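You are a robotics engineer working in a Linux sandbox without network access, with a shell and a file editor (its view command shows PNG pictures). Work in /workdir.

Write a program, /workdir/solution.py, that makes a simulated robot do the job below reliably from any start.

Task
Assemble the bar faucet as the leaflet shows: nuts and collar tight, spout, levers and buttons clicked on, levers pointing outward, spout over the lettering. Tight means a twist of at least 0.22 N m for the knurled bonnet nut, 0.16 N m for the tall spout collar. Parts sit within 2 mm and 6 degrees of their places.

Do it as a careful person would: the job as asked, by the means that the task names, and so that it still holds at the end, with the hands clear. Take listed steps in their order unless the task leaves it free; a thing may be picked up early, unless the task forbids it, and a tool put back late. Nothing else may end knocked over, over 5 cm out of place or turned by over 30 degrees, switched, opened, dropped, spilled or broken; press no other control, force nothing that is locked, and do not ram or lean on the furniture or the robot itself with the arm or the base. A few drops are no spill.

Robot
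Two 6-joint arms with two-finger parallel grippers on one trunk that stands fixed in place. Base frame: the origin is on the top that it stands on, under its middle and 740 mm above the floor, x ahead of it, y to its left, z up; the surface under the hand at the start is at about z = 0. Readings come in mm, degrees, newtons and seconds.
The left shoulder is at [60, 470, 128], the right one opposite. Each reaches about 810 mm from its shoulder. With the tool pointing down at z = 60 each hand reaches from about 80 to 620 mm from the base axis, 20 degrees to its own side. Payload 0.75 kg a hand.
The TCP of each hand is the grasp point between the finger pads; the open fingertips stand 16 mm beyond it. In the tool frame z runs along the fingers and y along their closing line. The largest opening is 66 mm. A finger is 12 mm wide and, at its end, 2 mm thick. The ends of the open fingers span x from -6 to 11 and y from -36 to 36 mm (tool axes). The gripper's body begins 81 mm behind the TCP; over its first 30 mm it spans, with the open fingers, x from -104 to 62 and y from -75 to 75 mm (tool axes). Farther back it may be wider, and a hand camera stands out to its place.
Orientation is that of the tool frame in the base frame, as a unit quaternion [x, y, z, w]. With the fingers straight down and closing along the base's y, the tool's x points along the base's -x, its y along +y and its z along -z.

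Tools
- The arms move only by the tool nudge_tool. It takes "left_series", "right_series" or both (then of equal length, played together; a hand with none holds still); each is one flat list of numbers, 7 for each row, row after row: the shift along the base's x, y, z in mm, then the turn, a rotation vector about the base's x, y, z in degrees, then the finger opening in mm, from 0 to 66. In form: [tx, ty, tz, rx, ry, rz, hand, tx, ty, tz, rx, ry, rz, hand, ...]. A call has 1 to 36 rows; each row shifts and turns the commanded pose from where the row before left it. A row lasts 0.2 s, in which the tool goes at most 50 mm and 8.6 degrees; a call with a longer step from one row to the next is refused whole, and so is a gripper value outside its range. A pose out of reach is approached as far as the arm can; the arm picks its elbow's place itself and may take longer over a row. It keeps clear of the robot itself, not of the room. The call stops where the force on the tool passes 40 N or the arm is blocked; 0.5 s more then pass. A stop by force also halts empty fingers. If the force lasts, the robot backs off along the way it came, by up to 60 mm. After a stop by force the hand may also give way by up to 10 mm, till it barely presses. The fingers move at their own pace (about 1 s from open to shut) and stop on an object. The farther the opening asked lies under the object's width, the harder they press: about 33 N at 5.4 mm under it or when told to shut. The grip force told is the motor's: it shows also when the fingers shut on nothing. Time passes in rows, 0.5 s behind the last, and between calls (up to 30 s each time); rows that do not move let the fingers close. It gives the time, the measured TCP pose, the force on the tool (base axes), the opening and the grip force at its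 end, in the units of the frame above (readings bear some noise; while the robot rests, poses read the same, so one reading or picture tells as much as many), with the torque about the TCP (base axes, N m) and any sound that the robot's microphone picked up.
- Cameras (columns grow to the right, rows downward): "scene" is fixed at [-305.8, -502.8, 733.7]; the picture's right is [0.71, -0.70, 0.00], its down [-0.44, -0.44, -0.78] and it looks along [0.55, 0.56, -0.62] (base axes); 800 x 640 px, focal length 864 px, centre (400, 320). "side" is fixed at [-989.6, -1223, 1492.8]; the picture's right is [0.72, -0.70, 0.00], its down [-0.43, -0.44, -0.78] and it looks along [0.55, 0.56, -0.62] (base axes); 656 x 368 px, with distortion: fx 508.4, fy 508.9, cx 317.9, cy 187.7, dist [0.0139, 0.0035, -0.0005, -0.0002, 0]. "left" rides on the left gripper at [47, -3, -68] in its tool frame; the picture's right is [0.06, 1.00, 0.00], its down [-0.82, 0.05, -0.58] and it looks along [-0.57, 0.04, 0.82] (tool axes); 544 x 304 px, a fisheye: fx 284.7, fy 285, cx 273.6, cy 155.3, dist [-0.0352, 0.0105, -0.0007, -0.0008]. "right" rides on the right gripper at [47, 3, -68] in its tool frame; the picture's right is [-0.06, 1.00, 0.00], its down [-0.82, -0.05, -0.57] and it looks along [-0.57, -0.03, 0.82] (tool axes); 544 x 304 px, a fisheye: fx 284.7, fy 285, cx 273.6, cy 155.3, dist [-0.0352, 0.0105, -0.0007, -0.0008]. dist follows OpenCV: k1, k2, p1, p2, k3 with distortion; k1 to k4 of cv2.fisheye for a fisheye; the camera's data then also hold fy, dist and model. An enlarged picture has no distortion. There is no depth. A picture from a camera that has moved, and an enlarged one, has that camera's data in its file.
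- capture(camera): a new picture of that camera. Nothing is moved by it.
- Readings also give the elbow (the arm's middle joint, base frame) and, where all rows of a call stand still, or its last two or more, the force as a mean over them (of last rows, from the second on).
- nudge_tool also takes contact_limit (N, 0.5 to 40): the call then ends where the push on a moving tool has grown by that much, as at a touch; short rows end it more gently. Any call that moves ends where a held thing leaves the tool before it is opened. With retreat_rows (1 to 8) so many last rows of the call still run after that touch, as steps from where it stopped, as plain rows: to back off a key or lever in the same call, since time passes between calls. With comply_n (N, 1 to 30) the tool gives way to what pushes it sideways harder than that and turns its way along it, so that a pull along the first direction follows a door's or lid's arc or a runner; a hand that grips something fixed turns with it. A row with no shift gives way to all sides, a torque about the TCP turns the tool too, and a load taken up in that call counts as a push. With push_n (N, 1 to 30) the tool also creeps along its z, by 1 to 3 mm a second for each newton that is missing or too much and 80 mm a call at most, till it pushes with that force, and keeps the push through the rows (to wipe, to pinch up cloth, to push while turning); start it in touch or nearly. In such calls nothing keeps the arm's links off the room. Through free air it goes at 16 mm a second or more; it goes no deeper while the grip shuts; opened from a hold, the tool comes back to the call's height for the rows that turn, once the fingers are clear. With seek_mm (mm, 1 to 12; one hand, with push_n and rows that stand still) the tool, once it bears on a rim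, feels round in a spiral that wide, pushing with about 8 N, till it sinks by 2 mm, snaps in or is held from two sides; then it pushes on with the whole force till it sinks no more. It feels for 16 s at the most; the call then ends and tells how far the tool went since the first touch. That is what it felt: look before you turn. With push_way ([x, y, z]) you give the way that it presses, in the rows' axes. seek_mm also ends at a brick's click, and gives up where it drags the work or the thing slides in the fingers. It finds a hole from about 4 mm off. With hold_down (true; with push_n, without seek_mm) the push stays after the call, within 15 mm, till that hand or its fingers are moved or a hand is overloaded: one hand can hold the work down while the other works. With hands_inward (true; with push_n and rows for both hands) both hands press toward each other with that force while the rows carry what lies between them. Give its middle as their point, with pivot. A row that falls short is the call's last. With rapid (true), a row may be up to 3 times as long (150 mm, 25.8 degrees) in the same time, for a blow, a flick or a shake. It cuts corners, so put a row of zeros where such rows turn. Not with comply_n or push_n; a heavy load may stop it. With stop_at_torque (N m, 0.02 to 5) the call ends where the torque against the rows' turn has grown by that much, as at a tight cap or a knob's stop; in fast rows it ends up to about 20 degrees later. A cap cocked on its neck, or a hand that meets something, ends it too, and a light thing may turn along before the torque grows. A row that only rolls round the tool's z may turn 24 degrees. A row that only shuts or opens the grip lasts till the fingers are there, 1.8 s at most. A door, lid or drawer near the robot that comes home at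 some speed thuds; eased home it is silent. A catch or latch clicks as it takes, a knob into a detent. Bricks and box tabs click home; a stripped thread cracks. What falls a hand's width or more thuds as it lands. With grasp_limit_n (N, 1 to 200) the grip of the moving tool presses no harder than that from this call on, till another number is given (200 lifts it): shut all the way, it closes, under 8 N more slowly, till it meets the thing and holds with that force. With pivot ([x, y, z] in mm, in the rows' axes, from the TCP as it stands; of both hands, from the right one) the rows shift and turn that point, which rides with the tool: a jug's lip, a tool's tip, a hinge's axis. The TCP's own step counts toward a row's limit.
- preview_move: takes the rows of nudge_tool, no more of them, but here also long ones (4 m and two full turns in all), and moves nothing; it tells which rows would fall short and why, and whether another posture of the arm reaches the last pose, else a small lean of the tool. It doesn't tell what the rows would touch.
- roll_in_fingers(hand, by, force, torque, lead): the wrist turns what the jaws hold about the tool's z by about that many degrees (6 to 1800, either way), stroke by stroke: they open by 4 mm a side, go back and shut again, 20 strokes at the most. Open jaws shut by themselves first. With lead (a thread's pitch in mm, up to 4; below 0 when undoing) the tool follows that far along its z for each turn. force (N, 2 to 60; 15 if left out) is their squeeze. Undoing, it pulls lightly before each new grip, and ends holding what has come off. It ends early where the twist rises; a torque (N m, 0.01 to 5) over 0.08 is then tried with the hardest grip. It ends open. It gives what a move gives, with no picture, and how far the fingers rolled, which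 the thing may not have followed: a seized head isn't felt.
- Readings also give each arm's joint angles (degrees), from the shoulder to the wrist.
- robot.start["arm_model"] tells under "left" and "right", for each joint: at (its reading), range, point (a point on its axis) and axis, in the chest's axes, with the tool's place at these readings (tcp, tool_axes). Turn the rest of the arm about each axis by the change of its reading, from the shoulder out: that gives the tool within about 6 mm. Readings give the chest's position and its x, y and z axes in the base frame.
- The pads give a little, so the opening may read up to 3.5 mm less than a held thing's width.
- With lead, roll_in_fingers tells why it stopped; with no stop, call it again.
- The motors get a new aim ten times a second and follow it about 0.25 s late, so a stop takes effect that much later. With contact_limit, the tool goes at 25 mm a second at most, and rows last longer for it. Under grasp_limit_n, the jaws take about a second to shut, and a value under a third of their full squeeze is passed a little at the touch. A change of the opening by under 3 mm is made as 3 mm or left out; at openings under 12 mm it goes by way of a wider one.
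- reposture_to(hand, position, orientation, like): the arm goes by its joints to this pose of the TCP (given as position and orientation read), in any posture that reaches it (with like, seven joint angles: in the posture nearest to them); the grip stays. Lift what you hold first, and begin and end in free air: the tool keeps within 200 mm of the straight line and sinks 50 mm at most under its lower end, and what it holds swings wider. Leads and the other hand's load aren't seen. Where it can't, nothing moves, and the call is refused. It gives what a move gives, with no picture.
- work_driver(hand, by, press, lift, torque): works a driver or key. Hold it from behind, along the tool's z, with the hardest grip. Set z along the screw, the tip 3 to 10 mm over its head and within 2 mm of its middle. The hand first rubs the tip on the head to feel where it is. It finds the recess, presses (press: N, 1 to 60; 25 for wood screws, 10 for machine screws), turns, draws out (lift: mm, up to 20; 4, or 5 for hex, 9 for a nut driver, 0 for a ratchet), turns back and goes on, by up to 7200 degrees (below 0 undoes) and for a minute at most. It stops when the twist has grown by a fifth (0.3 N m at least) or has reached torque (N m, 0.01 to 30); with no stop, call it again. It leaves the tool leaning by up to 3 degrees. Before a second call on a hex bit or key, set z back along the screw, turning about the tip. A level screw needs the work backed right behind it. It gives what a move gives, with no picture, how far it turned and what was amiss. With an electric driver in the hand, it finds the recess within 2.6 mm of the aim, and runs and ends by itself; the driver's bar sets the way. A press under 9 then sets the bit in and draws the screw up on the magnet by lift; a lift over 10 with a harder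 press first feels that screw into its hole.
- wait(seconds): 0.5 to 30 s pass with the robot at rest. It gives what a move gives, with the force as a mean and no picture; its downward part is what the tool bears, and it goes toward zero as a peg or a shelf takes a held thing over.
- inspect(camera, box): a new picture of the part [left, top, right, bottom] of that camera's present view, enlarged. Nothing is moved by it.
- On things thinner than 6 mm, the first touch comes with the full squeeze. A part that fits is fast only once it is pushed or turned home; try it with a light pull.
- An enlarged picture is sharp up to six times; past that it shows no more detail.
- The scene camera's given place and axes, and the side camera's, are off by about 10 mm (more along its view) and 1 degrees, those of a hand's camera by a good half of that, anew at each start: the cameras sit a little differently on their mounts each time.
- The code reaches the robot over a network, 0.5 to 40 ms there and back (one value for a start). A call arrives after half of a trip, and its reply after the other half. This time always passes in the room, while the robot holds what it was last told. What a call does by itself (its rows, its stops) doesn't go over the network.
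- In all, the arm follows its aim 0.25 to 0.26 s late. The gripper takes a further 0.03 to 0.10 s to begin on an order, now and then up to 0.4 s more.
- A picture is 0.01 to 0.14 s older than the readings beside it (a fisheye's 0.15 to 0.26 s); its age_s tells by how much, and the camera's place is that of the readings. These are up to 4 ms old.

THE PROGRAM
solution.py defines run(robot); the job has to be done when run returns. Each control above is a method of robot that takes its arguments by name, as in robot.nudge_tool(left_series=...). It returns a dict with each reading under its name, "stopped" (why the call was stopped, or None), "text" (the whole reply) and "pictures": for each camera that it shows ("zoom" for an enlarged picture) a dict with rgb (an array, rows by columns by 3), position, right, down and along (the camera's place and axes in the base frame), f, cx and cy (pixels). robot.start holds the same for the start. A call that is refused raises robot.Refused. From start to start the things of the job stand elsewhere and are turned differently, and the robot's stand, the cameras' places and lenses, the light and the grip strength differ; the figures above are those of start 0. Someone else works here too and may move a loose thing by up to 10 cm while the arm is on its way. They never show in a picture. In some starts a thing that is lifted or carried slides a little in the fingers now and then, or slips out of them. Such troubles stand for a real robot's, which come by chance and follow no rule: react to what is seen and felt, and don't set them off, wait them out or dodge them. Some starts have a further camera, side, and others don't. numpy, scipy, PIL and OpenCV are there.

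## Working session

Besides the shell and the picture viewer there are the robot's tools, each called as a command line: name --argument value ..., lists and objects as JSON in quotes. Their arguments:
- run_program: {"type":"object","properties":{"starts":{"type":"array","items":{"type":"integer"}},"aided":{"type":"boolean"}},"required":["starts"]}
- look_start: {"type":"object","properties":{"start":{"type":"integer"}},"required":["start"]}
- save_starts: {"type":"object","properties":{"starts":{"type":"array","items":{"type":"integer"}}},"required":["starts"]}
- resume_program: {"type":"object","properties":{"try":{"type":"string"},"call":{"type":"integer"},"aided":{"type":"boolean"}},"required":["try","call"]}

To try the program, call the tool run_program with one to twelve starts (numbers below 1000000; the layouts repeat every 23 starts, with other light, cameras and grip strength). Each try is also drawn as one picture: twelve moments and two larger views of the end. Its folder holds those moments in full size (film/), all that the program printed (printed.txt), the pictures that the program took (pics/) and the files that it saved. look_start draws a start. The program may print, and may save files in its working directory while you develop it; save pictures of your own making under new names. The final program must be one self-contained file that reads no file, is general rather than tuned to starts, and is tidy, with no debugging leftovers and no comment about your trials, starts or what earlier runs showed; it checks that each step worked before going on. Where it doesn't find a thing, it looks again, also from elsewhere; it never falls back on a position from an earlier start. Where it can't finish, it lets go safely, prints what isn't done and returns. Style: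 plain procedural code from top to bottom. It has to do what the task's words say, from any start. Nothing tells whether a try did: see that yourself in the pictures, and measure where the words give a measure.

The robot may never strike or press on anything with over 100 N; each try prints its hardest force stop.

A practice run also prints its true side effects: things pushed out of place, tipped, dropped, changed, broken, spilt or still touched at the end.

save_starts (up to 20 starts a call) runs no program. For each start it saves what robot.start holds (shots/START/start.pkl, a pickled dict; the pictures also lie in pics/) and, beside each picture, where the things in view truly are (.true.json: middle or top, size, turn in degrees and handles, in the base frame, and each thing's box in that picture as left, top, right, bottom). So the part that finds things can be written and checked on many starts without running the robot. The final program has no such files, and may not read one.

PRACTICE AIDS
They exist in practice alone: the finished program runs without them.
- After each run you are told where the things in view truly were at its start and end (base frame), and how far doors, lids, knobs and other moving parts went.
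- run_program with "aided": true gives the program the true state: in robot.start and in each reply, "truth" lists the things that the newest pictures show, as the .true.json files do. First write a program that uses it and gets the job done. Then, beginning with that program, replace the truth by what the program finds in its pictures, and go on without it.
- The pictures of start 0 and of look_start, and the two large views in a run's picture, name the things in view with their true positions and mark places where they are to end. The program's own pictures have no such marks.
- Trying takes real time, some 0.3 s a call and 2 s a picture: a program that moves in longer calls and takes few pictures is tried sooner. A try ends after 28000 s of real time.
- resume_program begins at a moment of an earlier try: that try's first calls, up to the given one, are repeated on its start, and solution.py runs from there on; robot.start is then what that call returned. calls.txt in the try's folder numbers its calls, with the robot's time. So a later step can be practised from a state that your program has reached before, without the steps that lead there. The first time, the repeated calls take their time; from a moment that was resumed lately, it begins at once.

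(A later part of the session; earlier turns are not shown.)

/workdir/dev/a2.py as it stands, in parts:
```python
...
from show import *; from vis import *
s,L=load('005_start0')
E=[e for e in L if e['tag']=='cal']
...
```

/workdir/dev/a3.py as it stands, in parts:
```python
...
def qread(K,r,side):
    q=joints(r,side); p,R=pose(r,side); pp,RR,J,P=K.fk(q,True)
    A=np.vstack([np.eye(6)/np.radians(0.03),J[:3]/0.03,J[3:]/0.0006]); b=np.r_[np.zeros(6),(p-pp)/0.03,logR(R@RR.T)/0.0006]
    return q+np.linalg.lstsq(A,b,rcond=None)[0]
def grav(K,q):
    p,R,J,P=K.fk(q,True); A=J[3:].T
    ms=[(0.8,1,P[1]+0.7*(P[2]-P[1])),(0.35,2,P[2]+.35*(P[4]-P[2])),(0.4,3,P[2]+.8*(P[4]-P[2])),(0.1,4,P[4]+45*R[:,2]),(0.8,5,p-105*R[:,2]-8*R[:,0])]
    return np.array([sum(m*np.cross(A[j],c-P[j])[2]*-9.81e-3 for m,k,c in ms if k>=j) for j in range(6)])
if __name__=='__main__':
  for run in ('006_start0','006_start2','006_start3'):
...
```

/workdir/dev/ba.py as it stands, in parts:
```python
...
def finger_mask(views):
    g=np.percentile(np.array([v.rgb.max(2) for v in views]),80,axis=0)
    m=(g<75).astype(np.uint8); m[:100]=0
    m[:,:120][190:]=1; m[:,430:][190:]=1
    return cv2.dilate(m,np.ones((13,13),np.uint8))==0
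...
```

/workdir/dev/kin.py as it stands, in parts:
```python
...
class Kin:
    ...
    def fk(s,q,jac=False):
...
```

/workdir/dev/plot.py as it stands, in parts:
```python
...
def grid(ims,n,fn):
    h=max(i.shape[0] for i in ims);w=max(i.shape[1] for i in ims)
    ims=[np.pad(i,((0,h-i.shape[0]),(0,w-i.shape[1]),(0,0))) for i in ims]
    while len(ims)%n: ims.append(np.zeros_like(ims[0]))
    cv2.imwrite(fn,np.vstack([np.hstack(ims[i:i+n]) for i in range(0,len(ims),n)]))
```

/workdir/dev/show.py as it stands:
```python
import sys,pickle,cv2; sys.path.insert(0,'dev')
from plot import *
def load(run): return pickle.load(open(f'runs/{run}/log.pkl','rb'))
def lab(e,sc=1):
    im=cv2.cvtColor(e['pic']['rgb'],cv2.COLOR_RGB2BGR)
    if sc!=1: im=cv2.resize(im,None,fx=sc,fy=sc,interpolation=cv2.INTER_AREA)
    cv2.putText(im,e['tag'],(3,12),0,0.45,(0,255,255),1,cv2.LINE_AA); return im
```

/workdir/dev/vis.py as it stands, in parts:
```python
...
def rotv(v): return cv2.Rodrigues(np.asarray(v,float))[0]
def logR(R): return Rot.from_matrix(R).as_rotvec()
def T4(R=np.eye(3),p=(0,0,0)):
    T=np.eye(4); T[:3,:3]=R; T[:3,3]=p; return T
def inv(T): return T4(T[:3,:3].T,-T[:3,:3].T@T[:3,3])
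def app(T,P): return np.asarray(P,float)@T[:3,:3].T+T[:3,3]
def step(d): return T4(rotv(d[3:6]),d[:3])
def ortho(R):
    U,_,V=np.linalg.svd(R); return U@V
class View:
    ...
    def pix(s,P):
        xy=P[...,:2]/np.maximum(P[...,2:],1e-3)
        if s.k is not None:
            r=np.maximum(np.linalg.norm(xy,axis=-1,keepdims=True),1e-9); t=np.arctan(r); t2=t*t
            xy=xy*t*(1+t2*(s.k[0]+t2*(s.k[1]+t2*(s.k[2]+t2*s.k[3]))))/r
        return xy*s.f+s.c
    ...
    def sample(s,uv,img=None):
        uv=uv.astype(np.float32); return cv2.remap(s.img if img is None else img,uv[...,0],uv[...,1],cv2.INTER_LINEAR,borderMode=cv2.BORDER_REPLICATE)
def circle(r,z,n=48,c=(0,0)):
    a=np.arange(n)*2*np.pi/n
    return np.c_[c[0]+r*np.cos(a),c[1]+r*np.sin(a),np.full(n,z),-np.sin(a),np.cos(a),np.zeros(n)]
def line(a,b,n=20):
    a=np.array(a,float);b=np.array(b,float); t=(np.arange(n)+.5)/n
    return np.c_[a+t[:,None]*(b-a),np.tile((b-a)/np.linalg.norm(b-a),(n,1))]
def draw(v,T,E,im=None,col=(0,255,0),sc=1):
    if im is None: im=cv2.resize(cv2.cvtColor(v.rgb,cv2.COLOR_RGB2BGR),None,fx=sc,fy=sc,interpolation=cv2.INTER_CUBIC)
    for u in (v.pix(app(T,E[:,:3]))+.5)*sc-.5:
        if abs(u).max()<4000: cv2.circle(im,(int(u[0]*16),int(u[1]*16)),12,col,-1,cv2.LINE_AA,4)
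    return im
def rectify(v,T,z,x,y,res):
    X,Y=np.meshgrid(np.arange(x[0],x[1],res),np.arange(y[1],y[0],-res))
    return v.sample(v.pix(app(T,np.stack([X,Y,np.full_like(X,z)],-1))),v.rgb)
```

View /workdir/m0.png

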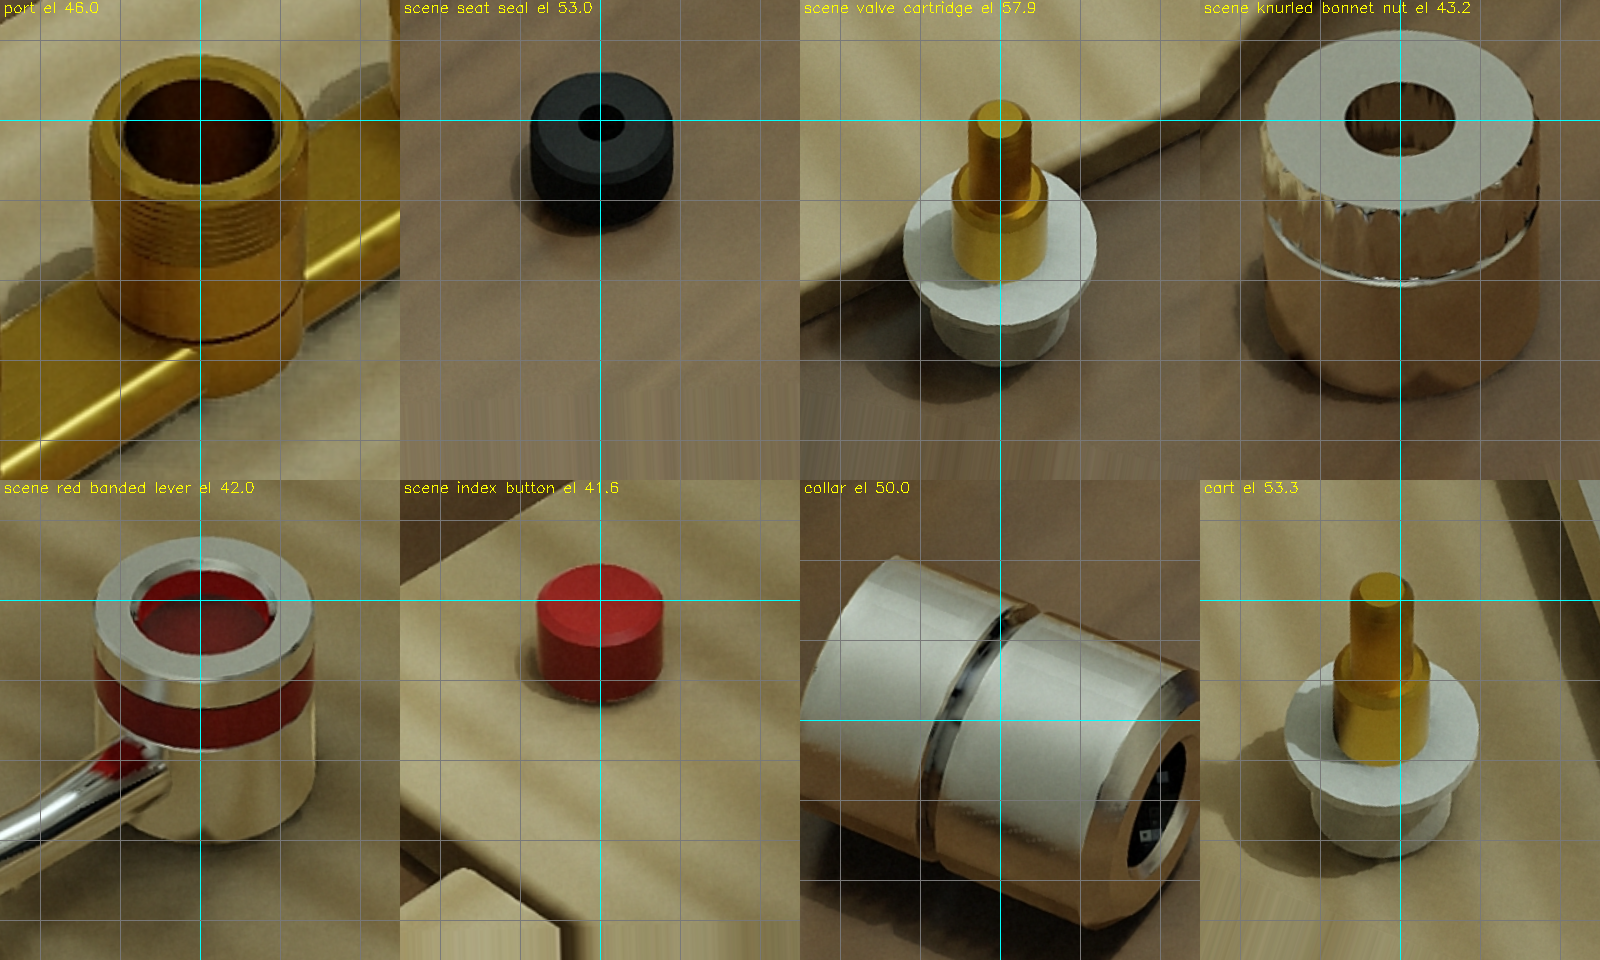

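```bash
cd /workdir; cat >> dev/vis.py <<'EOF'

def edge_peaks(v,uv,nrm,reach,K=4):
    st=max(1.0,reach/24); t=np.arange(-np.ceil(reach/st)-2,np.ceil(reach/st)+3)*st
    tan=nrm[:,::-1]*[1,-1]; base=uv[:,None]+t[None,:,None]*nrm[:,None]
    a,b,c=(v.sample(base+k*1.3*tan[:,None]) for k in(-1,0,1)); m=(a+b+c)/3
    g=np.linalg.norm(m[:,2:]-m[:,:-2],axis=2)/2; gt=np.linalg.norm(c-a,axis=2)[:,1:-1]/2.6
    l,mid,r=g[:,:-2],g[:,1:-1],g[:,2:]
    s=np.where((mid>l)&(mid>=r),mid-gt[:,1:-1]*st-0.008,0); s=np.maximum(s,0)
    pos=t[2:-2]+st*0.5*(l-r)/np.minimum(l-2*mid+r,-1e-6)
    k=np.argsort(-s,1)[:,:K]; s=np.take_along_axis(s,k,1)
    return np.where(s>0,np.take_along_axis(pos,k,1),1e3),s/(s+0.035)
def hidden(P,eye,posts):
    d=eye-P; out=np.zeros(len(P),bool); dz=np.where(abs(d[:,2])<1e-6,1e-6,d[:,2])
    for x,y,r,z0,z1 in posts:
        a,b=(z0+0.2-P[:,2])/dz,(z1-0.2-P[:,2])/dz
        lo,hi=np.maximum(np.minimum(a,b),0),np.minimum(np.maximum(a,b),1)
        o=P[:,:2]-[x,y]; t=np.clip(-(o*d[:,:2]).sum(1)/np.maximum((d[:,:2]**2).sum(1),1e-9),lo,hi)
        out|=(hi>lo)&(np.linalg.norm(o+t[:,None]*d[:,:2],axis=1)<r-0.15)
    return out
def model_edges(m,T):
    eye=inv(T)[:3,3]; E=[m['edges']]
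    for x,y,r,z0,z1 in m['posts']:
        o=eye[:2]-[x,y]; L=np.linalg.norm(o)
        if L>r*1.3 and z1-z0>3:
            for sg in(-1,1):
                a=np.arctan2(o[1],o[0])+sg*np.arccos(r/L); p=(x+r*np.cos(a),y+r*np.sin(a))
                E.append(line((*p,z0),(*p,z1),max(1,int((z1-z0)/2.5*L/np.linalg.norm(eye-[x,y,z1])))))
    E=np.vstack(E); return E[~hidden(E[:,:3],eye,m['posts'])]
def linearise(v,T,E):
    P=app(T,E[:,:3]); uv=v.pix(P); ok=(P[:,2]>10)&(uv>3).all(1)&(uv<[v.w-4,v.h-4]).all(1)
    if getattr(v,'mask',None) is not None: ok&=v.sample(uv[None],v.mask)[0]==0
    E,P,uv=E[ok],P[ok],uv[ok]
    D=np.stack([(v.pix(P+0.01*T[:3,i])-uv)*100 for i in range(3)],2)
    tan=np.einsum('nij,nj->ni',D,E[:,3:6]); nrm=tan[:,::-1]*[1,-1]/np.maximum(np.linalg.norm(tan,axis=1,keepdims=True),1e-9)
    g=np.einsum('ni,nij->nj',nrm,D); return uv,nrm,np.c_[g,np.cross(E[:,:3],g)],E
def delta(A,B):
    D=inv(A)@B; return np.r_[D[:3,3],logR(D[:3,:3])]
RNG=np.random.default_rng(0)
def fit(v,m,T0,cov,gain=0.5):
    prior=np.linalg.inv(cov); T=T0
    uv,nrm,J,E=linearise(v,T,model_edges(m,T))
    if len(uv)<15: return None
    spread=np.sqrt(np.einsum('ni,ij,nj->n',J,cov,J).mean())
    for reach,n in((min(3*spread+4,70),600),(min(spread+3,8),0),(3,0)):
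        pos,w=edge_peaks(v,uv,nrm,reach,6 if n else 3); d0=delta(T0,T)
        def near(X,s):
            r=pos[None]-(X@J.T)[:,:,None]; k=w/(1+(r/s)**2)**2; return r,k
        def score(X,s): return gain*near(X,s)[1].max(2).sum(1)-0.5*np.einsum('ni,ij,nj->n',X+d0,prior,X+d0)
        X=np.zeros((1,6)); sched=[1.5,1.5,1.2]
        if n:
            X=np.vstack([X,RNG.multivariate_normal(np.zeros(6),cov,n)]); s0=max(2,spread*.5)
            X=X[np.argsort(-score(X,s0))[:24]]; sched=np.geomspace(s0,1.5,8)
        for s in sched:
            r,k=near(X,s); k=k*k/(k.sum(2,keepdims=True)+1e-9)*4*gain/s**2
            H=np.einsum('mn,ni,nj->mij',k.sum(2),J,J,optimize=True)
            X=X+np.linalg.solve(H+prior,((k*r).sum(2)@J-(X+d0)@prior)[...,None])[...,0]
        b=np.argmax(score(X,1.5)); T=T@step(X[b])
        uv,nrm,J,E=linearise(v,T,model_edges(m,T))
        if len(uv)<15: return None
    pos,w=edge_peaks(v,uv,nrm,3,2); k=w/(1+(pos/1.2)**2)**2; b=k.argmax(1); k=k.max(1); r=pos[np.arange(len(b)),b]
    return dict(T=T,H=(J.T*k)@J*4*gain/1.44,score=k.mean(),n=len(k),E=E,uv=uv+nrm*np.where(k>.05,r,0)[:,None],nrm=nrm,k=k)
def sig(xy,z,tilt,yaw): return np.diag(np.r_[xy,xy,z,np.radians([tilt,tilt,yaw])]**2)
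EOF
cat > dev/a5.py <<'EOF'
import sys; sys.path.insert(0,'dev')
from show import *; from vis import *
from scipy.optimize import least_squares
s,L=load('005_start1')
E=[e for e in L if e['tag'].startswith('scene')]
v=View(E[0]['pic']); T=pickle.load(open('dev/Tb_scene1.pkl','rb'))@T4(rotv([0,0,np.pi/2]),[0,0,70])
def body(sp=51,h=36,o=0):
    e=[circle(r,z,32,(0,y)) for y in(-sp,0,sp) for r,z in((9.55,-1.1),(10.7,0),(12.4,0),(13.7,-1.3))]
    e+=[line((o+a*59.3,-105,-h-.7),(o+a*59.3,105,-h-.7),30) for a in(-1,1)]+[line((o-55,a*109.3,-h-.7),(o+55,a*109.3,-h-.7),20) for a in(-1,1)]
    return dict(edges=np.vstack(e),posts=[(0,y,13.7,-h,-1.3) for y in(-sp,0,sp)])
m=body(); f=fit(v,m,T,sig(2,3,1,1)); print(f['score'])
im=draw(v,f['T'],f['E'])
r=rectify(v,f['T']@T4(rotv([0,0,-np.pi/2])),-36,(-100,100),(-65,-20),0.125)[...,::-1].copy()
for x in range(0,1600,80): cv2.line(r,(x,0),(x,360),(255,255,0) if x==800 else (90,90,90))
for y in range(0,360,80): cv2.line(r,(0,y),(1600,y),(90,90,90))
cv2.imwrite('m0.png',np.vstack([np.hstack([im,im*0]),r]))
EOF
python3 dev/a5.py
```

```text
0.5522181403481865
```

View /workdir/m0.png

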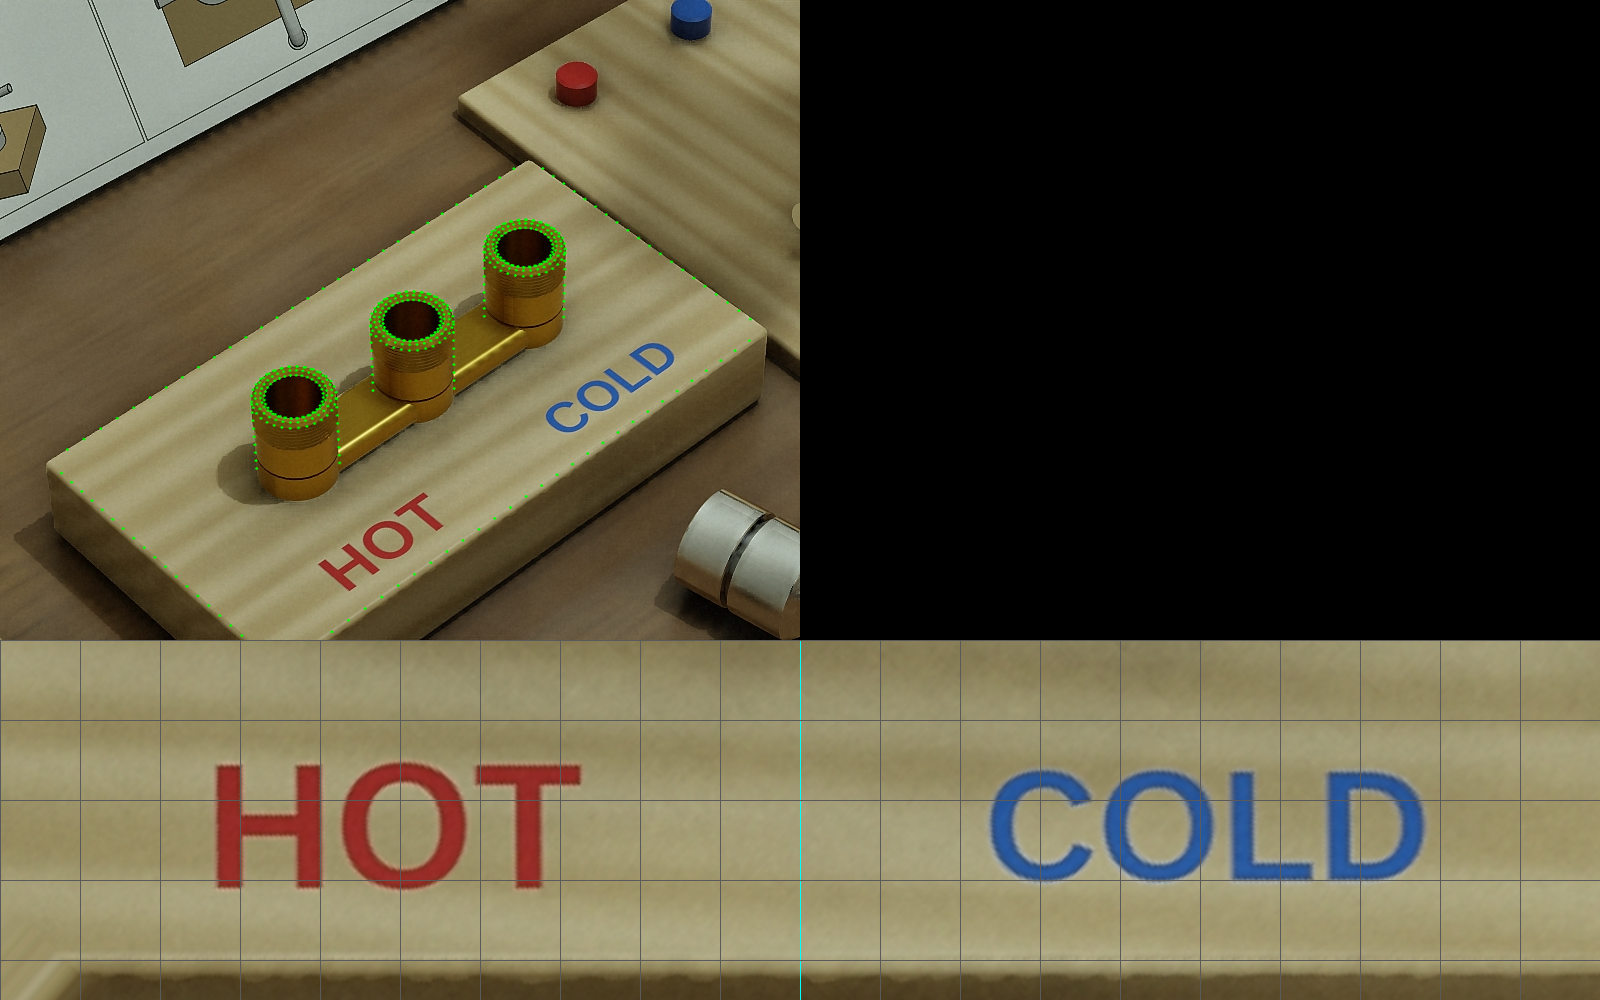

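```bash
cd /workdir; cat > dev/cal.py <<'EOF'
import sys,time; sys.path.insert(0,'dev')
from show import *; from kin import Kin,joints,pose; from vis import *
from a3 import qread,grav
np.set_printoptions(precision=2,suppress=True,linewidth=170)
def oval(cx,cy,a,b,z,n=16,a0=0,a1=360):
    t=np.radians(a0+(np.arange(n)+.5)/n*(a1-a0)); d=np.c_[-a*np.sin(t),b*np.cos(t),0*t]
    return np.c_[cx+a*np.cos(t),cy+b*np.sin(t),0*t+z,d/np.linalg.norm(d,axis=1)[:,None]]
G0=dict(sp=51,h=39,ox=0,oy=0,bx=59.3,by=109.3,r1=9.55,r2=10.7,r3=12.4,r4=13.7,c1=1.1,c4=1.3,lx=-40,hy=0,cy=0,dz=.7)
def body(g):
    sp,h=g['sp'],g['h']; o=g['ox']; oy=g['oy']
    e=[circle(r,z,24,(0,y)) for y in(-sp,0,sp) for r,z in((g['r1'],-g['c1']),(g['r2'],0),(g['r3'],0),(g['r4'],-g['c4']))]
    z=-h-g['dz']
    e+=[line((o+a*g['bx'],-105,z),(o+a*g['bx'],105,z),30) for a in(-1,1)]+[line((o-55,oy+a*g['by'],z),(o+55,oy+a*g['by'],z),20) for a in(-1,1)]
    x=g['lx']; a=g['hy']; b=g['cy']; z=-h
    e+=[line((x-7,y+a,z),(x+(7 if y>50 else 4),y+a,z),4) for y in(73,69.9,63,59.9,35.5,32.3)]+[line((x+7.6,28+a,z),(x+7.6,40+a,z),4),oval(x,49.4+a,7.9,7.8,z),oval(x,49.4+a,5.4,4.6,z,12)]
    e+=[line((x-4,y+b,z),(x+4,y+b,z),4) for y in(-53.9,-56.7,-65.9,-68.7)]+[line((x-6.8,-55+b,z),(x-6.8,-63+b,z),4),oval(x,-44.9+b,7,6.9,z),oval(x,-44.9+b,4.7,4,z,12),oval(x,-30.6+b,7,6.9,z,10,-10,190)]
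    return dict(edges=np.vstack(e),posts=[(0,y,g['r4'],-h,-1.3) for y in(-sp,0,sp)])
NP=18
def campose(K,Xn,y,q,g=None):
    g=grav(K,q) if g is None else g
    p,R=K.fk(q+y[:6]+y[12:18]*g); return T4(R,p)@Xn@step(y[6:12])
SIG=np.r_[np.radians([.6,.8,.8,2.5,2.5,2.5]),5,5,5,np.radians([.6]*3),np.radians([.001,.1,.3,.5,.5,.001])]
def bodypose(b): return T4(rotv([0,0,b[2]]),[b[0],b[1],72])
def numjac(f,x,h):
    f0=f(x); return f0,np.stack([(f(x+np.eye(len(x))[i]*h[i])-f0)/h[i] for i in range(len(x))],1)
def brass_guess(v,Tc):
    T=inv(Tc)@T4(p=[0,0,66]); im=rectify(v,T,0,(150,450),(-200,200),1.0)
    hsv=cv2.cvtColor(im,cv2.COLOR_RGB2HSV); m=((hsv[...,1]>185)&(hsv[...,0]>8)&(hsv[...,0]<35)&(hsv[...,2]>40)).astype(np.uint8)
    m=cv2.morphologyEx(m,cv2.MORPH_CLOSE,np.ones((7,7)))
    c=max(cv2.findContours(m,cv2.RETR_EXTERNAL,cv2.CHAIN_APPROX_NONE)[0],key=cv2.contourArea)
    (u,w),(a,b),ang=cv2.minAreaRect(c); ang=-(ang+(90 if a>b else 0)); ang=(ang+90)%180-90
    print('blob',a,b); return np.array([150+u,200-w,np.radians(ang)])
def calibrate(s,L,side,m,order):
    K=Kin(s,side); E=[e for e in L if e['side']==side and e['tag'] in('cal','small','calz')]
    V=[View(e['pic']) for e in E]; Q=[qread(K,e['r'],side) for e in E]; GR=[grav(K,q) for q in Q]
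    Xs=[inv(T4(*K.fk(q)[::-1]))@v.T for q,v in zip(Q,V)]; Xn=T4(ortho(np.mean(Xs,0)[:3,:3]),np.mean(Xs,0)[:3,3])
    from ba import finger_mask
    mask=(~finger_mask([v for v in V if v.k is not None])).astype(np.uint8)
    x=np.r_[np.zeros(NP),brass_guess(V[order[0]],V[order[0]].T)]; x0=x.copy(); S=np.r_[SIG,30,30,.2]; P=np.diag(S**2); obs=[]
    pred=lambda x,i: inv(campose(K,Xn,x[:NP],Q[i],GR[i]))@bodypose(x[NP:])
    for i in order:
        v=V[i]
        if v.k is None: continue
        v.mask=mask; T=pred(x,i); _,J=numjac(lambda z:delta(T,pred(z,i)),x,S*1e-3)
        C=J@P@J.T*1.5+sig(.7,.7,.3,.3) if obs else sig(3,8,3,2)
        f=fit(v,m,T,C)
        if f is None or f['n']<60 or f['score']<0.3: print('skip',i,f and (f['n'],f['score'])); continue
        W=np.linalg.inv(np.linalg.inv(f['H']+1e-6*np.eye(6))+sig(.25,.25,.08,.08)); obs.append((i,f,W))
        for it in range(2 if len(obs)<12 else 1 if i==order[-1] or len(obs)%6==0 else 0):
            A=np.diag(S**-2.); b=-A@(x-x0)
            for j,ff,W in obs:
                r,J=numjac(lambda z:delta(ff['T'],pred(z,j)),x,S*1e-3); w=1/(1+r@W@r/15); A=A+w*J.T@W@J; b=b-w*J.T@W@r
            P=np.linalg.inv(A); x=x+P@b
    R=np.array([delta(ff['T'],pred(x,j)) for j,ff,W in obs]); R[:,3:]=np.degrees(R[:,3:])
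    print(side,len(obs),'score',np.round([f['score'] for _,f,_ in obs],2).min(),'mad',1.48*np.median(abs(R),0),'\n off',np.degrees(x[:6]),'mount',x[6:9],np.degrees(x[9:12]),'flex',np.degrees(x[12:18]),'body',x[18:20],np.degrees(x[20]))
    return dict(K=K,Xn=Xn,x=x,obs=obs,V=V,Q=Q,E=E,R=R,P=P)
def refine_geometry(items,g,keys):
    # items: (view, T, model function); poses are eliminated per view
    A=np.eye(len(keys))*0.1; b=np.zeros(len(keys))
    for v,T,fn in items:
        m=fn(g); E=m['edges']; idx=np.arange(len(E)); E=np.c_[E,idx][~hidden(E[:,:3],inv(T)[:3,3],m['posts'])]
        uv,nrm,J,E=linearise(v,T,E); idx=E[:,6].astype(int)
        pos,w=edge_peaks(v,uv,nrm,3,2); k=w/(1+(pos/1.5)**2)**2; r=pos[np.arange(len(k)),k.argmax(1)]; k=k.max(1); r=np.where(k>1e-3,r,0)
        D=np.stack([((fn({**g,n:g[n]+.01})['edges'][idx,:3]-E[:,:3])*100*J[:,:3]).sum(1) for n in keys],1)
        Hp=np.linalg.inv((J.T*k)@J+np.diag([.01,.01,.01,1,1,1])); B=(D.T*k)@J
        A+=(D.T*k)@D-B@Hp@B.T; b+=(D.T*k)@r-B@Hp@((J.T*k)@r)
    d=np.linalg.solve(A,b); return {**g,**{n:round(float(g[n]+e),2) for n,e in zip(keys,d)}}
if __name__=='__main__':
    g=dict(G0); items=[]
    for run in('005_start0','005_start1'):
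        s,L=load(run)
        for side in('left','right'):
            c=calibrate(s,L,side,body(g),[18,6,4,8,2,10,12,14,16,20])
            for i,f,W in c['obs']:
                items.append([c['V'][i],f['T'],body]); vz=c['V'][i+1]; vz.mask=(vz.rgb.max(2)<45).astype(np.uint8); items.append([vz,f['T'],body])
    for it in range(7):
        m=body(g)
        for item in items:
            f=fit(item[0],m,item[1],sig(.7,.7,.4,.4))
            item[1]=f['T'] if f else item[1]; item.append(f['score'] if f else 0)
        g=refine_geometry([i[:3] for i in items if i[-1]>.25],g,[k for k in g if k not in('sp',)]); print(np.mean([i[-1] for i in items]).round(3),g)
    grid([draw(i[0],i[1],model_edges(m,i[1])) for i in(items[1],items[3],items[13])],3,'m0.png')
EOF
time python3 dev/cal.py
```

```text
blob 121.69615936279297 26.745044708251953
skip 10 (326, np.float64(0.2860221369569653))
skip 12 (250, np.float64(0.14287602534368346))
skip 14 (303, np.float64(0.11378042985264607))
skip 16 (335, np.float64(0.2794735604512577))
left 6 score 0.45 mad [0.17 0.63 0.45 0.13 0.38 0.12] 
 off [-0.03 -0.2  -0.7   1.48  0.36 -1.06] mount [ 0.88  2.31 -1.71] [-0.62  0.41  0.35] flex [0.   0.04 0.07 0.28 0.75 0.  ] body [251.19  -3.73] 2.13267018618879
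blob 110.32842254638672 29.91077995300293
skip 6 (290, np.float64(0.12711452116987412))
skip 4 (296, np.float64(0.14826911354803007))
skip 8 (364, np.float64(0.1735019455198613))
skip 2 (156, np.float64(0.16263816879344495))
skip 14 (265, np.float64(0.06687820377859514))
skip 16 (252, np.float64(0.09393107509527894))
skip 20 (395, np.float64(0.15434626442662952))
right 3 score 0.3 mad [0.82 0.29 0.82 0.45 0.39 0.83] 
 off [-0.08 -0.78 -0.16  2.29 -0.66 -6.14] mount [10.22 -2.32 -1.93] [-0.36  1.05  0.15] flex [ 0.   -0.22  0.33  0.02  0.13  0.  ] body [240.05   5.73] 11.297629168084207
blob 96.39723205566406 260.62518310546875
skip 18 (22, np.float64(0.12158778109553117))
skip 6 None
skip 4 None
skip 8 None
skip 2 None
skip 10 None
skip 12 None
skip 14 (26, np.float64(0.14428802742555805))
skip 16 (130, np.float64(0.16137663876380273))
skip 20 NoneTraceback (most recent call last):
  File "/workdir/dev/cal.py", line 73, in <module>
    c=calibrate(s,L,side,body(g),[18,6,4,8,2,10,12,14,16,20])
  File "/workdir/dev/cal.py", line 54, in calibrate
    R=np.array([delta(ff['T'],pred(x,j)) for j,ff,W in obs]); R[:,3:]=np.degrees(R[:,3:])
                                                                                 ~^^^^^^
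IndexError: too many indices for array: array is 1-dimensional, but 2 were indexed

real	0m2.162s
user	0m2.883s
sys	0m0.341s
```

View /workdir/m0.png

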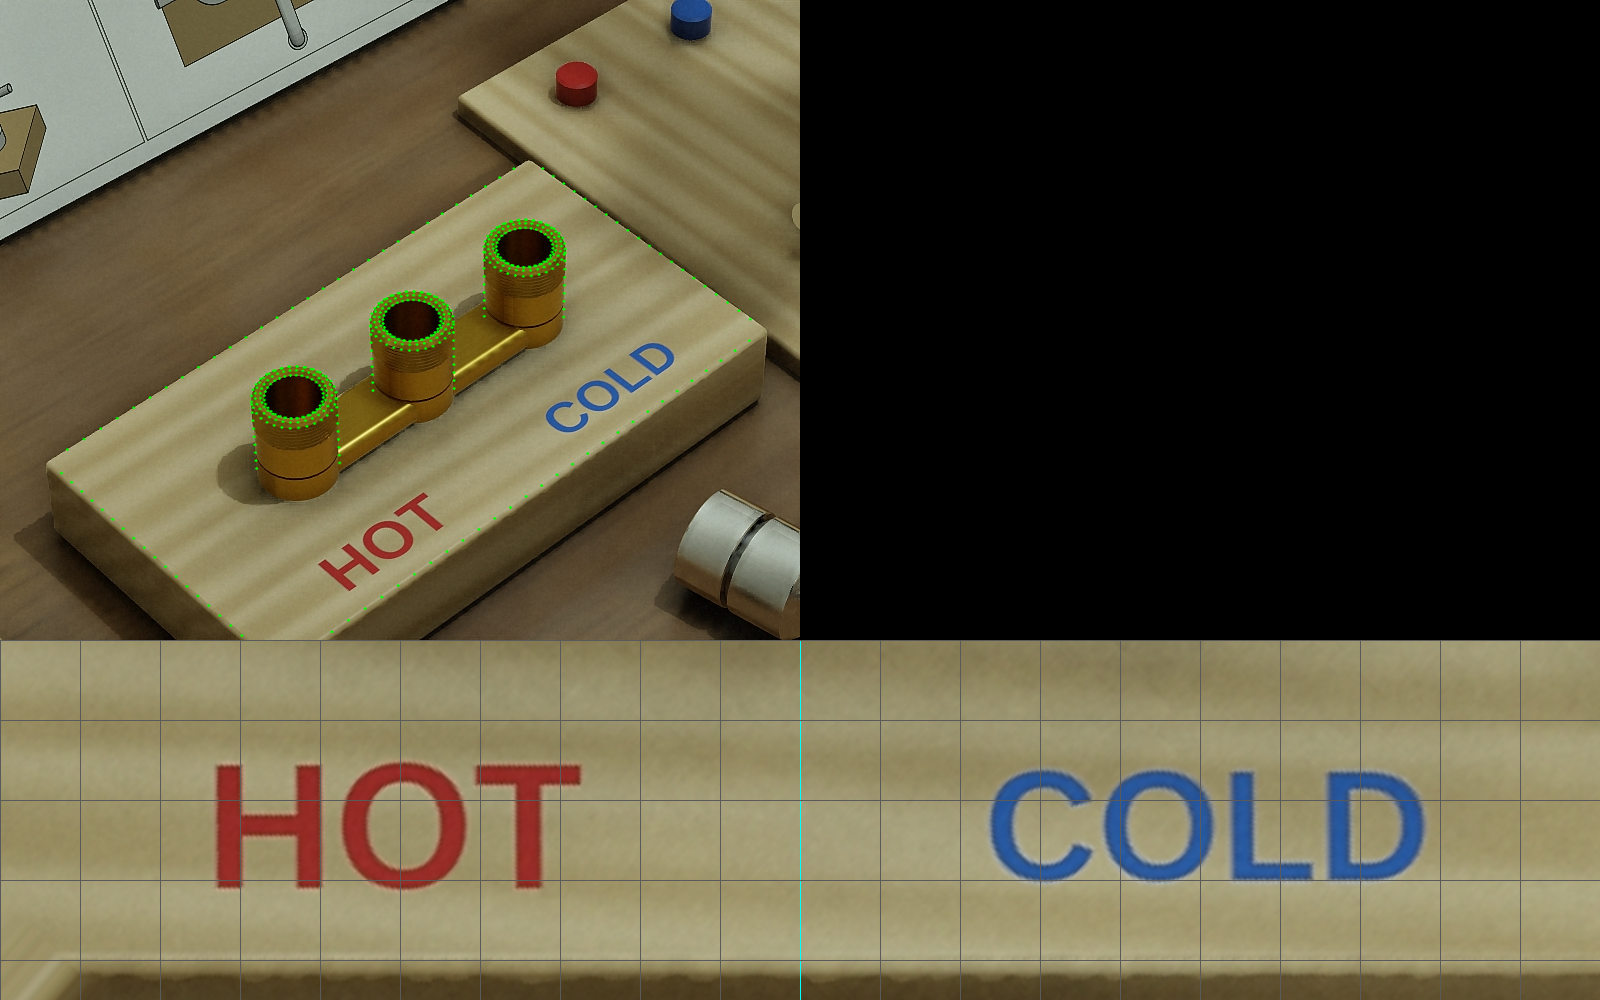

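```bash
cd /workdir; python3 - <<'EOF'
s=open('dev/vis.py').read()
s=s[:s.index('def linearise')]+'''
def edge_distances(v):
    if getattr(v,'dt',None) is None:
        gx,gy=(cv2.Sobel(v.img,-1,a,1-a,scale=1/8) for a in(1,0))
        k=(gx*gx+gy*gy).argmax(2)[...,None]; gx,gy=(np.take_along_axis(g,k,2)[...,0] for g in(gx,gy))
        e=cv2.Canny((gx*4000).astype(np.int16),(gy*4000).astype(np.int16),60,120,L2gradient=True)>0
        a=np.arctan2(gy,gx)*8/np.pi
        v.dt=np.stack([cv2.distanceTransform((~(e&(abs((a-b+4)%8-4)<1))).astype(np.uint8),cv2.DIST_L2,3) for b in range(8)])
    return v.dt
def linearise(v,T,E):
    P=app(T,E[:,:3]); uv=v.pix(P); ok=(P[:,2]>10)&(uv>3).all(1)&(uv<[v.w-4,v.h-4]).all(1)
    if getattr(v,'mask',None) is not None and len(uv): ok&=v.sample(uv[None],v.mask)[0]==0
    E,P,uv=E[ok],P[ok],uv[ok]
    D=np.stack([(v.pix(P+0.01*T[:3,i])-uv)*100 for i in range(3)],1)
    tan=np.einsum('nji,nj->ni',D,E[:,3:6]); nrm=tan[:,::-1]*[1,-1]/np.maximum(np.linalg.norm(tan,axis=1,keepdims=True),1e-9)
    D=np.concatenate([D,np.cross(E[:,:3,None],D,axis=1)],1)
    return uv,nrm,np.einsum('nji,ni->nj',D,nrm),E,D
def delta(A,B):
    D=inv(A)@B; return np.r_[D[:3,3],logR(D[:3,:3])]
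RNG=np.random.default_rng(0)
def scatter(cov,n): return RNG.standard_normal((n,6))@np.linalg.cholesky(cov).T
def search(v,m,T0,cov,keep=4):
    uv,nrm,J,E,D=linearise(v,T0,model_edges(m,T0))
    if len(uv)<15: return []
    k=RNG.permutation(len(uv))[:140]; uv,nrm,J,D=uv[k],nrm[k],J[k],D[k]
    dt=edge_distances(v); b=np.round(np.arctan2(nrm[:,1],nrm[:,0])*8/np.pi).astype(int)%8
    prior=np.linalg.inv(cov); H=J.T@J/len(J); spread=np.sqrt(np.trace(H@cov)); D=D.transpose(1,0,2).reshape(6,-1).astype(np.float32)
    def score(X,s):
        p=(uv+.5+(X.astype(np.float32)@D).reshape(len(X),-1,2)).astype(int)
        d=dt[b,np.clip(p[...,1],0,v.h-1),np.clip(p[...,0],0,v.w-1)]
        return 100*(1/(1+(d/s)**2)).mean(1)-0.5*((X@prior)*X).sum(1)
    X=np.vstack([np.zeros(6),scatter(cov*1.5,int(np.clip(40*spread**1.5,200,6000)))]); s=float(np.clip(spread/4,1.5,6))
    X=X[np.argsort(-score(X,s))[:20]]
    for s in np.geomspace(s,1.2,6):
        Y=X[:,None]+scatter(np.linalg.inv(prior*3+H*5/s**2),20*24).reshape(20,24,6); Y[:,0]=X
        S=score(Y.reshape(-1,6),s).reshape(20,24); X=Y[np.arange(20),S.argmax(1)]
    out=[]
    for x in X[np.argsort(-S.max(1))]:
        if len(out)<keep and all((x-y)@H@(x-y)>2 for y in out): out.append(x)
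    return [T0@step(x) for x in out]
def refine(v,m,T,T0,prior,gain=0.5):
    for reach,sched in((5,(3,2,1.5)),(3,(1.5,1.2,1.2))):
        uv,nrm,J,E,_=linearise(v,T,model_edges(m,T))
        if len(uv)<15: return None
        pos,w=edge_peaks(v,uv,nrm,reach,3); d0=delta(T0,T); x=np.zeros(6)
        for s in sched:
            r=pos-(J@x)[:,None]; k=w/(1+(r/s)**2)**2; fitness=k.max(1); k=k*k/(k.sum(1,keepdims=True)+1e-9)*4*gain/s**2
            H=(J.T*k.sum(1))@J; x=x+np.linalg.solve(H+prior,(k*r).sum(1)@J-prior@(x+d0))
        T=T@step(x)
    d=x+d0
    return dict(T=T,H=H,score=fitness.mean(),n=len(k),E=E,k=fitness,merit=100*fitness.mean()-0.5*d@prior@d)
def fit(v,m,T0,cov):
    prior=np.linalg.inv(cov); F=[refine(v,m,T,T0,prior) for T in search(v,m,T0,cov)]
    return max((f for f in F if f),key=lambda f:f['merit'],default=None)
def sig(xy,z,tilt,yaw): return np.diag(np.r_[xy,xy,z,np.radians([tilt,tilt,yaw])]**2)
'''
open('dev/vis.py','w').write(s)
s=open('dev/cal.py').read()
s=s.replace("uv,nrm,J,E=linearise","uv,nrm,J,E,_=linearise").replace("brass_guess(V[order[0]],V[order[0]].T)]","[t for t in s['truth'] if 'body' in t['name']][0]['centre'][:2],0]").replace("if obs else sig(3,8,3,2)","if obs else sig(14,8,3,5)").replace("f['score']<0.3","f['score']<0.2")
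open('dev/cal.py','w').write(s)
EOF
time python3 dev/cal.py
```

```text
left 10 score 0.32 mad [0.62 0.52 0.67 0.29 1.   0.3 ] 
 off [ 0.01  0.34 -0.94 -0.35 -1.3  -0.92] mount [ 5.43 -7.12 -2.46] [-0.78  0.65  0.44] flex [ 0.   -0.09  0.08  0.71  0.32 -0.  ] body [254.3   -3.83] 2.81345697224502
skip 2 (282, np.float64(0.1176656289278369))
skip 14 (271, np.float64(0.11237979988722425))
skip 16 (312, np.float64(0.08235374649555212))
skip 20 (405, np.float64(0.07376603757743742))
right 6 score 0.26 mad [0.47 1.19 1.07 0.73 0.34 0.48] 
 off [-0.03  0.32  0.16  3.33 -7.18  1.92] mount [  4.77   2.59 -17.87] [-1.65 -0.67 -0.41] flex [ 0.   -0.28  0.98  0.39  0.66 -0.  ] body [246.9   19.78] 1.8912473879328775
skip 6 None
skip 4 None
skip 8 None
skip 2 None
skip 10 None
skip 12 None
skip 20 None
left 3 score 0.28 mad [0.37 0.69 0.73 0.29 0.48 0.33] 
 off [ 0.03 -0.43  0.16 -1.25 -0.28 -0.13] mount [ -5.22   0.04 -14.34] [-0.5  -0.09  0.02] flex [ 0.   -0.02  0.13 -0.    0.31  0.  ] body [327.97  16.29] 0.9145922883613743
right 10 score 0.29 mad [0.88 0.86 0.5  0.44 0.57 0.37] 
 off [-0.02  0.53 -0.73  0.99 -0.51 -1.24] mount [-0.98 -8.04 -4.52] [-1.42 -0.35 -0.32] flex [ 0.   -0.11  0.02  0.91  0.74 -0.  ] body [330.27   9.85] 1.955292472586071
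0.39 {'sp': 51, 'h': 38.72, 'ox': -0.98, 'oy': 0.01, 'bx': 59.26, 'by': 110.23, 'r1': 9.52, 'r2': 10.62, 'r3': 12.52, 'r4': 13.66, 'c1': 1.3, 'c4': 1.39, 'lx': -40.93, 'hy': 0.26, 'cy': 0.05, 'dz': 1.3}
0.44 {'sp': 51, 'h': 38.24, 'ox': -1.88, 'oy': 0.19, 'bx': 59.39, 'by': 111.16, 'r1': 9.51, 'r2': 10.59, 'r3': 12.59, 'r4': 13.63, 'c1': 1.47, 'c4': 1.44, 'lx': -41.67, 'hy': 0.42, 'cy': 0.13, 'dz': 2.44}
0.473 {'sp': 51, 'h': 37.81, 'ox': -2.7, 'oy': 0.3, 'bx': 59.42, 'by': 111.86, 'r1': 9.5, 'r2': 10.57, 'r3': 12.62, 'r4': 13.61, 'c1': 1.56, 'c4': 1.46, 'lx': -42.27, 'hy': 0.53, 'cy': 0.12, 'dz': 3.27}
0.485 {'sp': 51, 'h': 37.38, 'ox': -3.31, 'oy': 0.26, 'bx': 59.22, 'by': 112.05, 'r1': 9.5, 'r2': 10.57, 'r3': 12.64, 'r4': 13.6, 'c1': 1.56, 'c4': 1.49, 'lx': -42.73, 'hy': 0.51, 'cy': 0.09, 'dz': 3.43}
0.504 {'sp': 51, 'h': 36.92, 'ox': -3.8, 'oy': 0.13, 'bx': 58.89, 'by': 111.89, 'r1': 9.5, 'r2': 10.57, 'r3': 12.64, 'r4': 13.6, 'c1': 1.56, 'c4': 1.51, 'lx': -43.07, 'hy': 0.45, 'cy': 0.06, 'dz': 3.12}
0.52 {'sp': 51, 'h': 36.6, 'ox': -4.03, 'oy': 0.07, 'bx': 58.63, 'by': 111.68, 'r1': 9.5, 'r2': 10.56, 'r3': 12.64, 'r4': 13.6, 'c1': 1.56, 'c4': 1.52, 'lx': -43.26, 'hy': 0.42, 'cy': 0.05, 'dz': 2.83}
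0.527 {'sp': 51, 'h': 36.46, 'ox': -4.04, 'oy': 0.04, 'bx': 58.41, 'by': 111.47, 'r1': 9.5, 'r2': 10.56, 'r3': 12.63, 'r4': 13.6, 'c1': 1.56, 'c4': 1.53, 'lx': -43.3, 'hy': 0.4, 'cy': 0.06, 'dz': 2.55}
real	0m14.971s
user	0m15.611s
sys	0m0.412s
```

```bash
cd /workdir; sed -i "s/^G0=.*/G0=dict(sp=51,h=36.2,ox=-4,oy=0,bx=58.5,by=111,r1=9.5,r2=10.56,r3=12.63,r4=13.6,c1=1.56,c4=1.53,lx=-43.4,hy=.4,cy=0,dz=2)/" dev/cal.py; time python3 dev/cal.py | cut -c1-220
```

```text
left 10 score 0.53 mad [0.15 0.38 0.13 0.14 0.05 0.08] 
 off [-0.02  0.2  -0.63  1.38  0.75 -1.04] mount [ 7.49 -1.79 -7.15] [-0.13 -0.01 -0.04] flex [ 0.    0.01  0.11 -0.02  0.22  0.  ] body [242.56   4.31] 2.188674522345078
skip 2 (224, np.float64(0.11295337779522327))
skip 20 (332, np.float64(0.11675746432005395))
right 8 score 0.27 mad [2.36 1.33 1.25 0.55 0.35 0.26] 
 off [-0.05 -0.25 -0.14  5.32 -5.49  0.27] mount [  1.05  11.8  -19.25] [-0.2  -0.14 -0.09] flex [ 0.   -0.05  0.86 -0.11  1.09  0.  ] body [241.09  15.48] 4.625826248129997
skip 6 None
skip 4 None
skip 8 None
skip 2 None
skip 10 None
skip 12 None
skip 20 None
left 3 score 0.29 mad [0.91 1.8  3.88 0.26 0.51 0.61] 
 off [ 0.08  0.05  0.43 -0.24 -1.64  0.1 ] mount [-2.79 -0.58 -8.71] [-0.35  0.13  0.12] flex [ 0.   -0.02  0.33  0.07  0.27  0.  ] body [335.08  31.94] 0.9904484008377057
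right 10 score 0.43 mad [0.37 0.29 0.36 0.16 0.11 0.09] 
 off [-0.04  0.21 -0.11  1.95  0.73 -1.41] mount [-3.71  1.42 -8.43] [ 0.33 -0.02 -0.06] flex [ 0.   -0.02  0.01  0.62  0.17  0.  ] body [323.36   3.24] 2.4677696258759387
0.53 {'sp': 51, 'h': 36.43, 'ox': -3.65, 'oy': 0.01, 'bx': 58.49, 'by': 111.07, 'r1': 9.5, 'r2': 10.56, 'r3': 12.63, 'r4': 13.6, 'c1': 1.56, 'c4': 1.55, 'lx': -43.34, 'hy': 0.43, 'cy': 0.05, 'dz': 1.89}
0.534 {'sp': 51, 'h': 36.54, 'ox': -3.31, 'oy': -0.01, 'bx': 58.43, 'by': 111.08, 'r1': 9.5, 'r2': 10.56, 'r3': 12.63, 'r4': 13.61, 'c1': 1.56, 'c4': 1.56, 'lx': -43.33, 'hy': 0.44, 'cy': 0.04, 'dz': 1.8}
0.537 {'sp': 51, 'h': 36.54, 'ox': -2.87, 'oy': -0.07, 'bx': 58.21, 'by': 111.04, 'r1': 9.5, 'r2': 10.56, 'r3': 12.63, 'r4': 13.61, 'c1': 1.56, 'c4': 1.57, 'lx': -43.33, 'hy': 0.41, 'cy': 0.02, 'dz': 1.71}
0.551 {'sp': 51, 'h': 36.46, 'ox': -2.51, 'oy': -0.1, 'bx': 58.04, 'by': 110.99, 'r1': 9.5, 'r2': 10.57, 'r3': 12.63, 'r4': 13.61, 'c1': 1.56, 'c4': 1.58, 'lx': -43.33, 'hy': 0.39, 'cy': 0.01, 'dz': 1.68}
0.562 {'sp': 51, 'h': 36.42, 'ox': -2.41, 'oy': -0.12, 'bx': 58.03, 'by': 110.94, 'r1': 9.5, 'r2': 10.57, 'r3': 12.63, 'r4': 13.61, 'c1': 1.56, 'c4': 1.58, 'lx': -43.32, 'hy': 0.37, 'cy': 0.0, 'dz': 1.63}
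0.563 {'sp': 51, 'h': 36.4, 'ox': -2.36, 'oy': -0.13, 'bx': 58.06, 'by': 110.93, 'r1': 9.5, 'r2': 10.57, 'r3': 12.63, 'r4': 13.61, 'c1': 1.56, 'c4': 1.58, 'lx': -43.32, 'hy': 0.37, 'cy': -0.01, 'dz': 1.61}
0.563 {'sp': 51, 'h': 36.4, 'ox': -2.31, 'oy': -0.14, 'bx': 58.09, 'by': 110.91, 'r1': 9.5, 'r2': 10.57, 'r3': 12.63, 'r4': 13.61, 'c1': 1.56, 'c4': 1.58, 'lx': -43.31, 'hy': 0.36, 'cy': -0.01, 'dz': 1.59}
real	0m14.529s
user	0m14.988s
sys	0m0.514s
```

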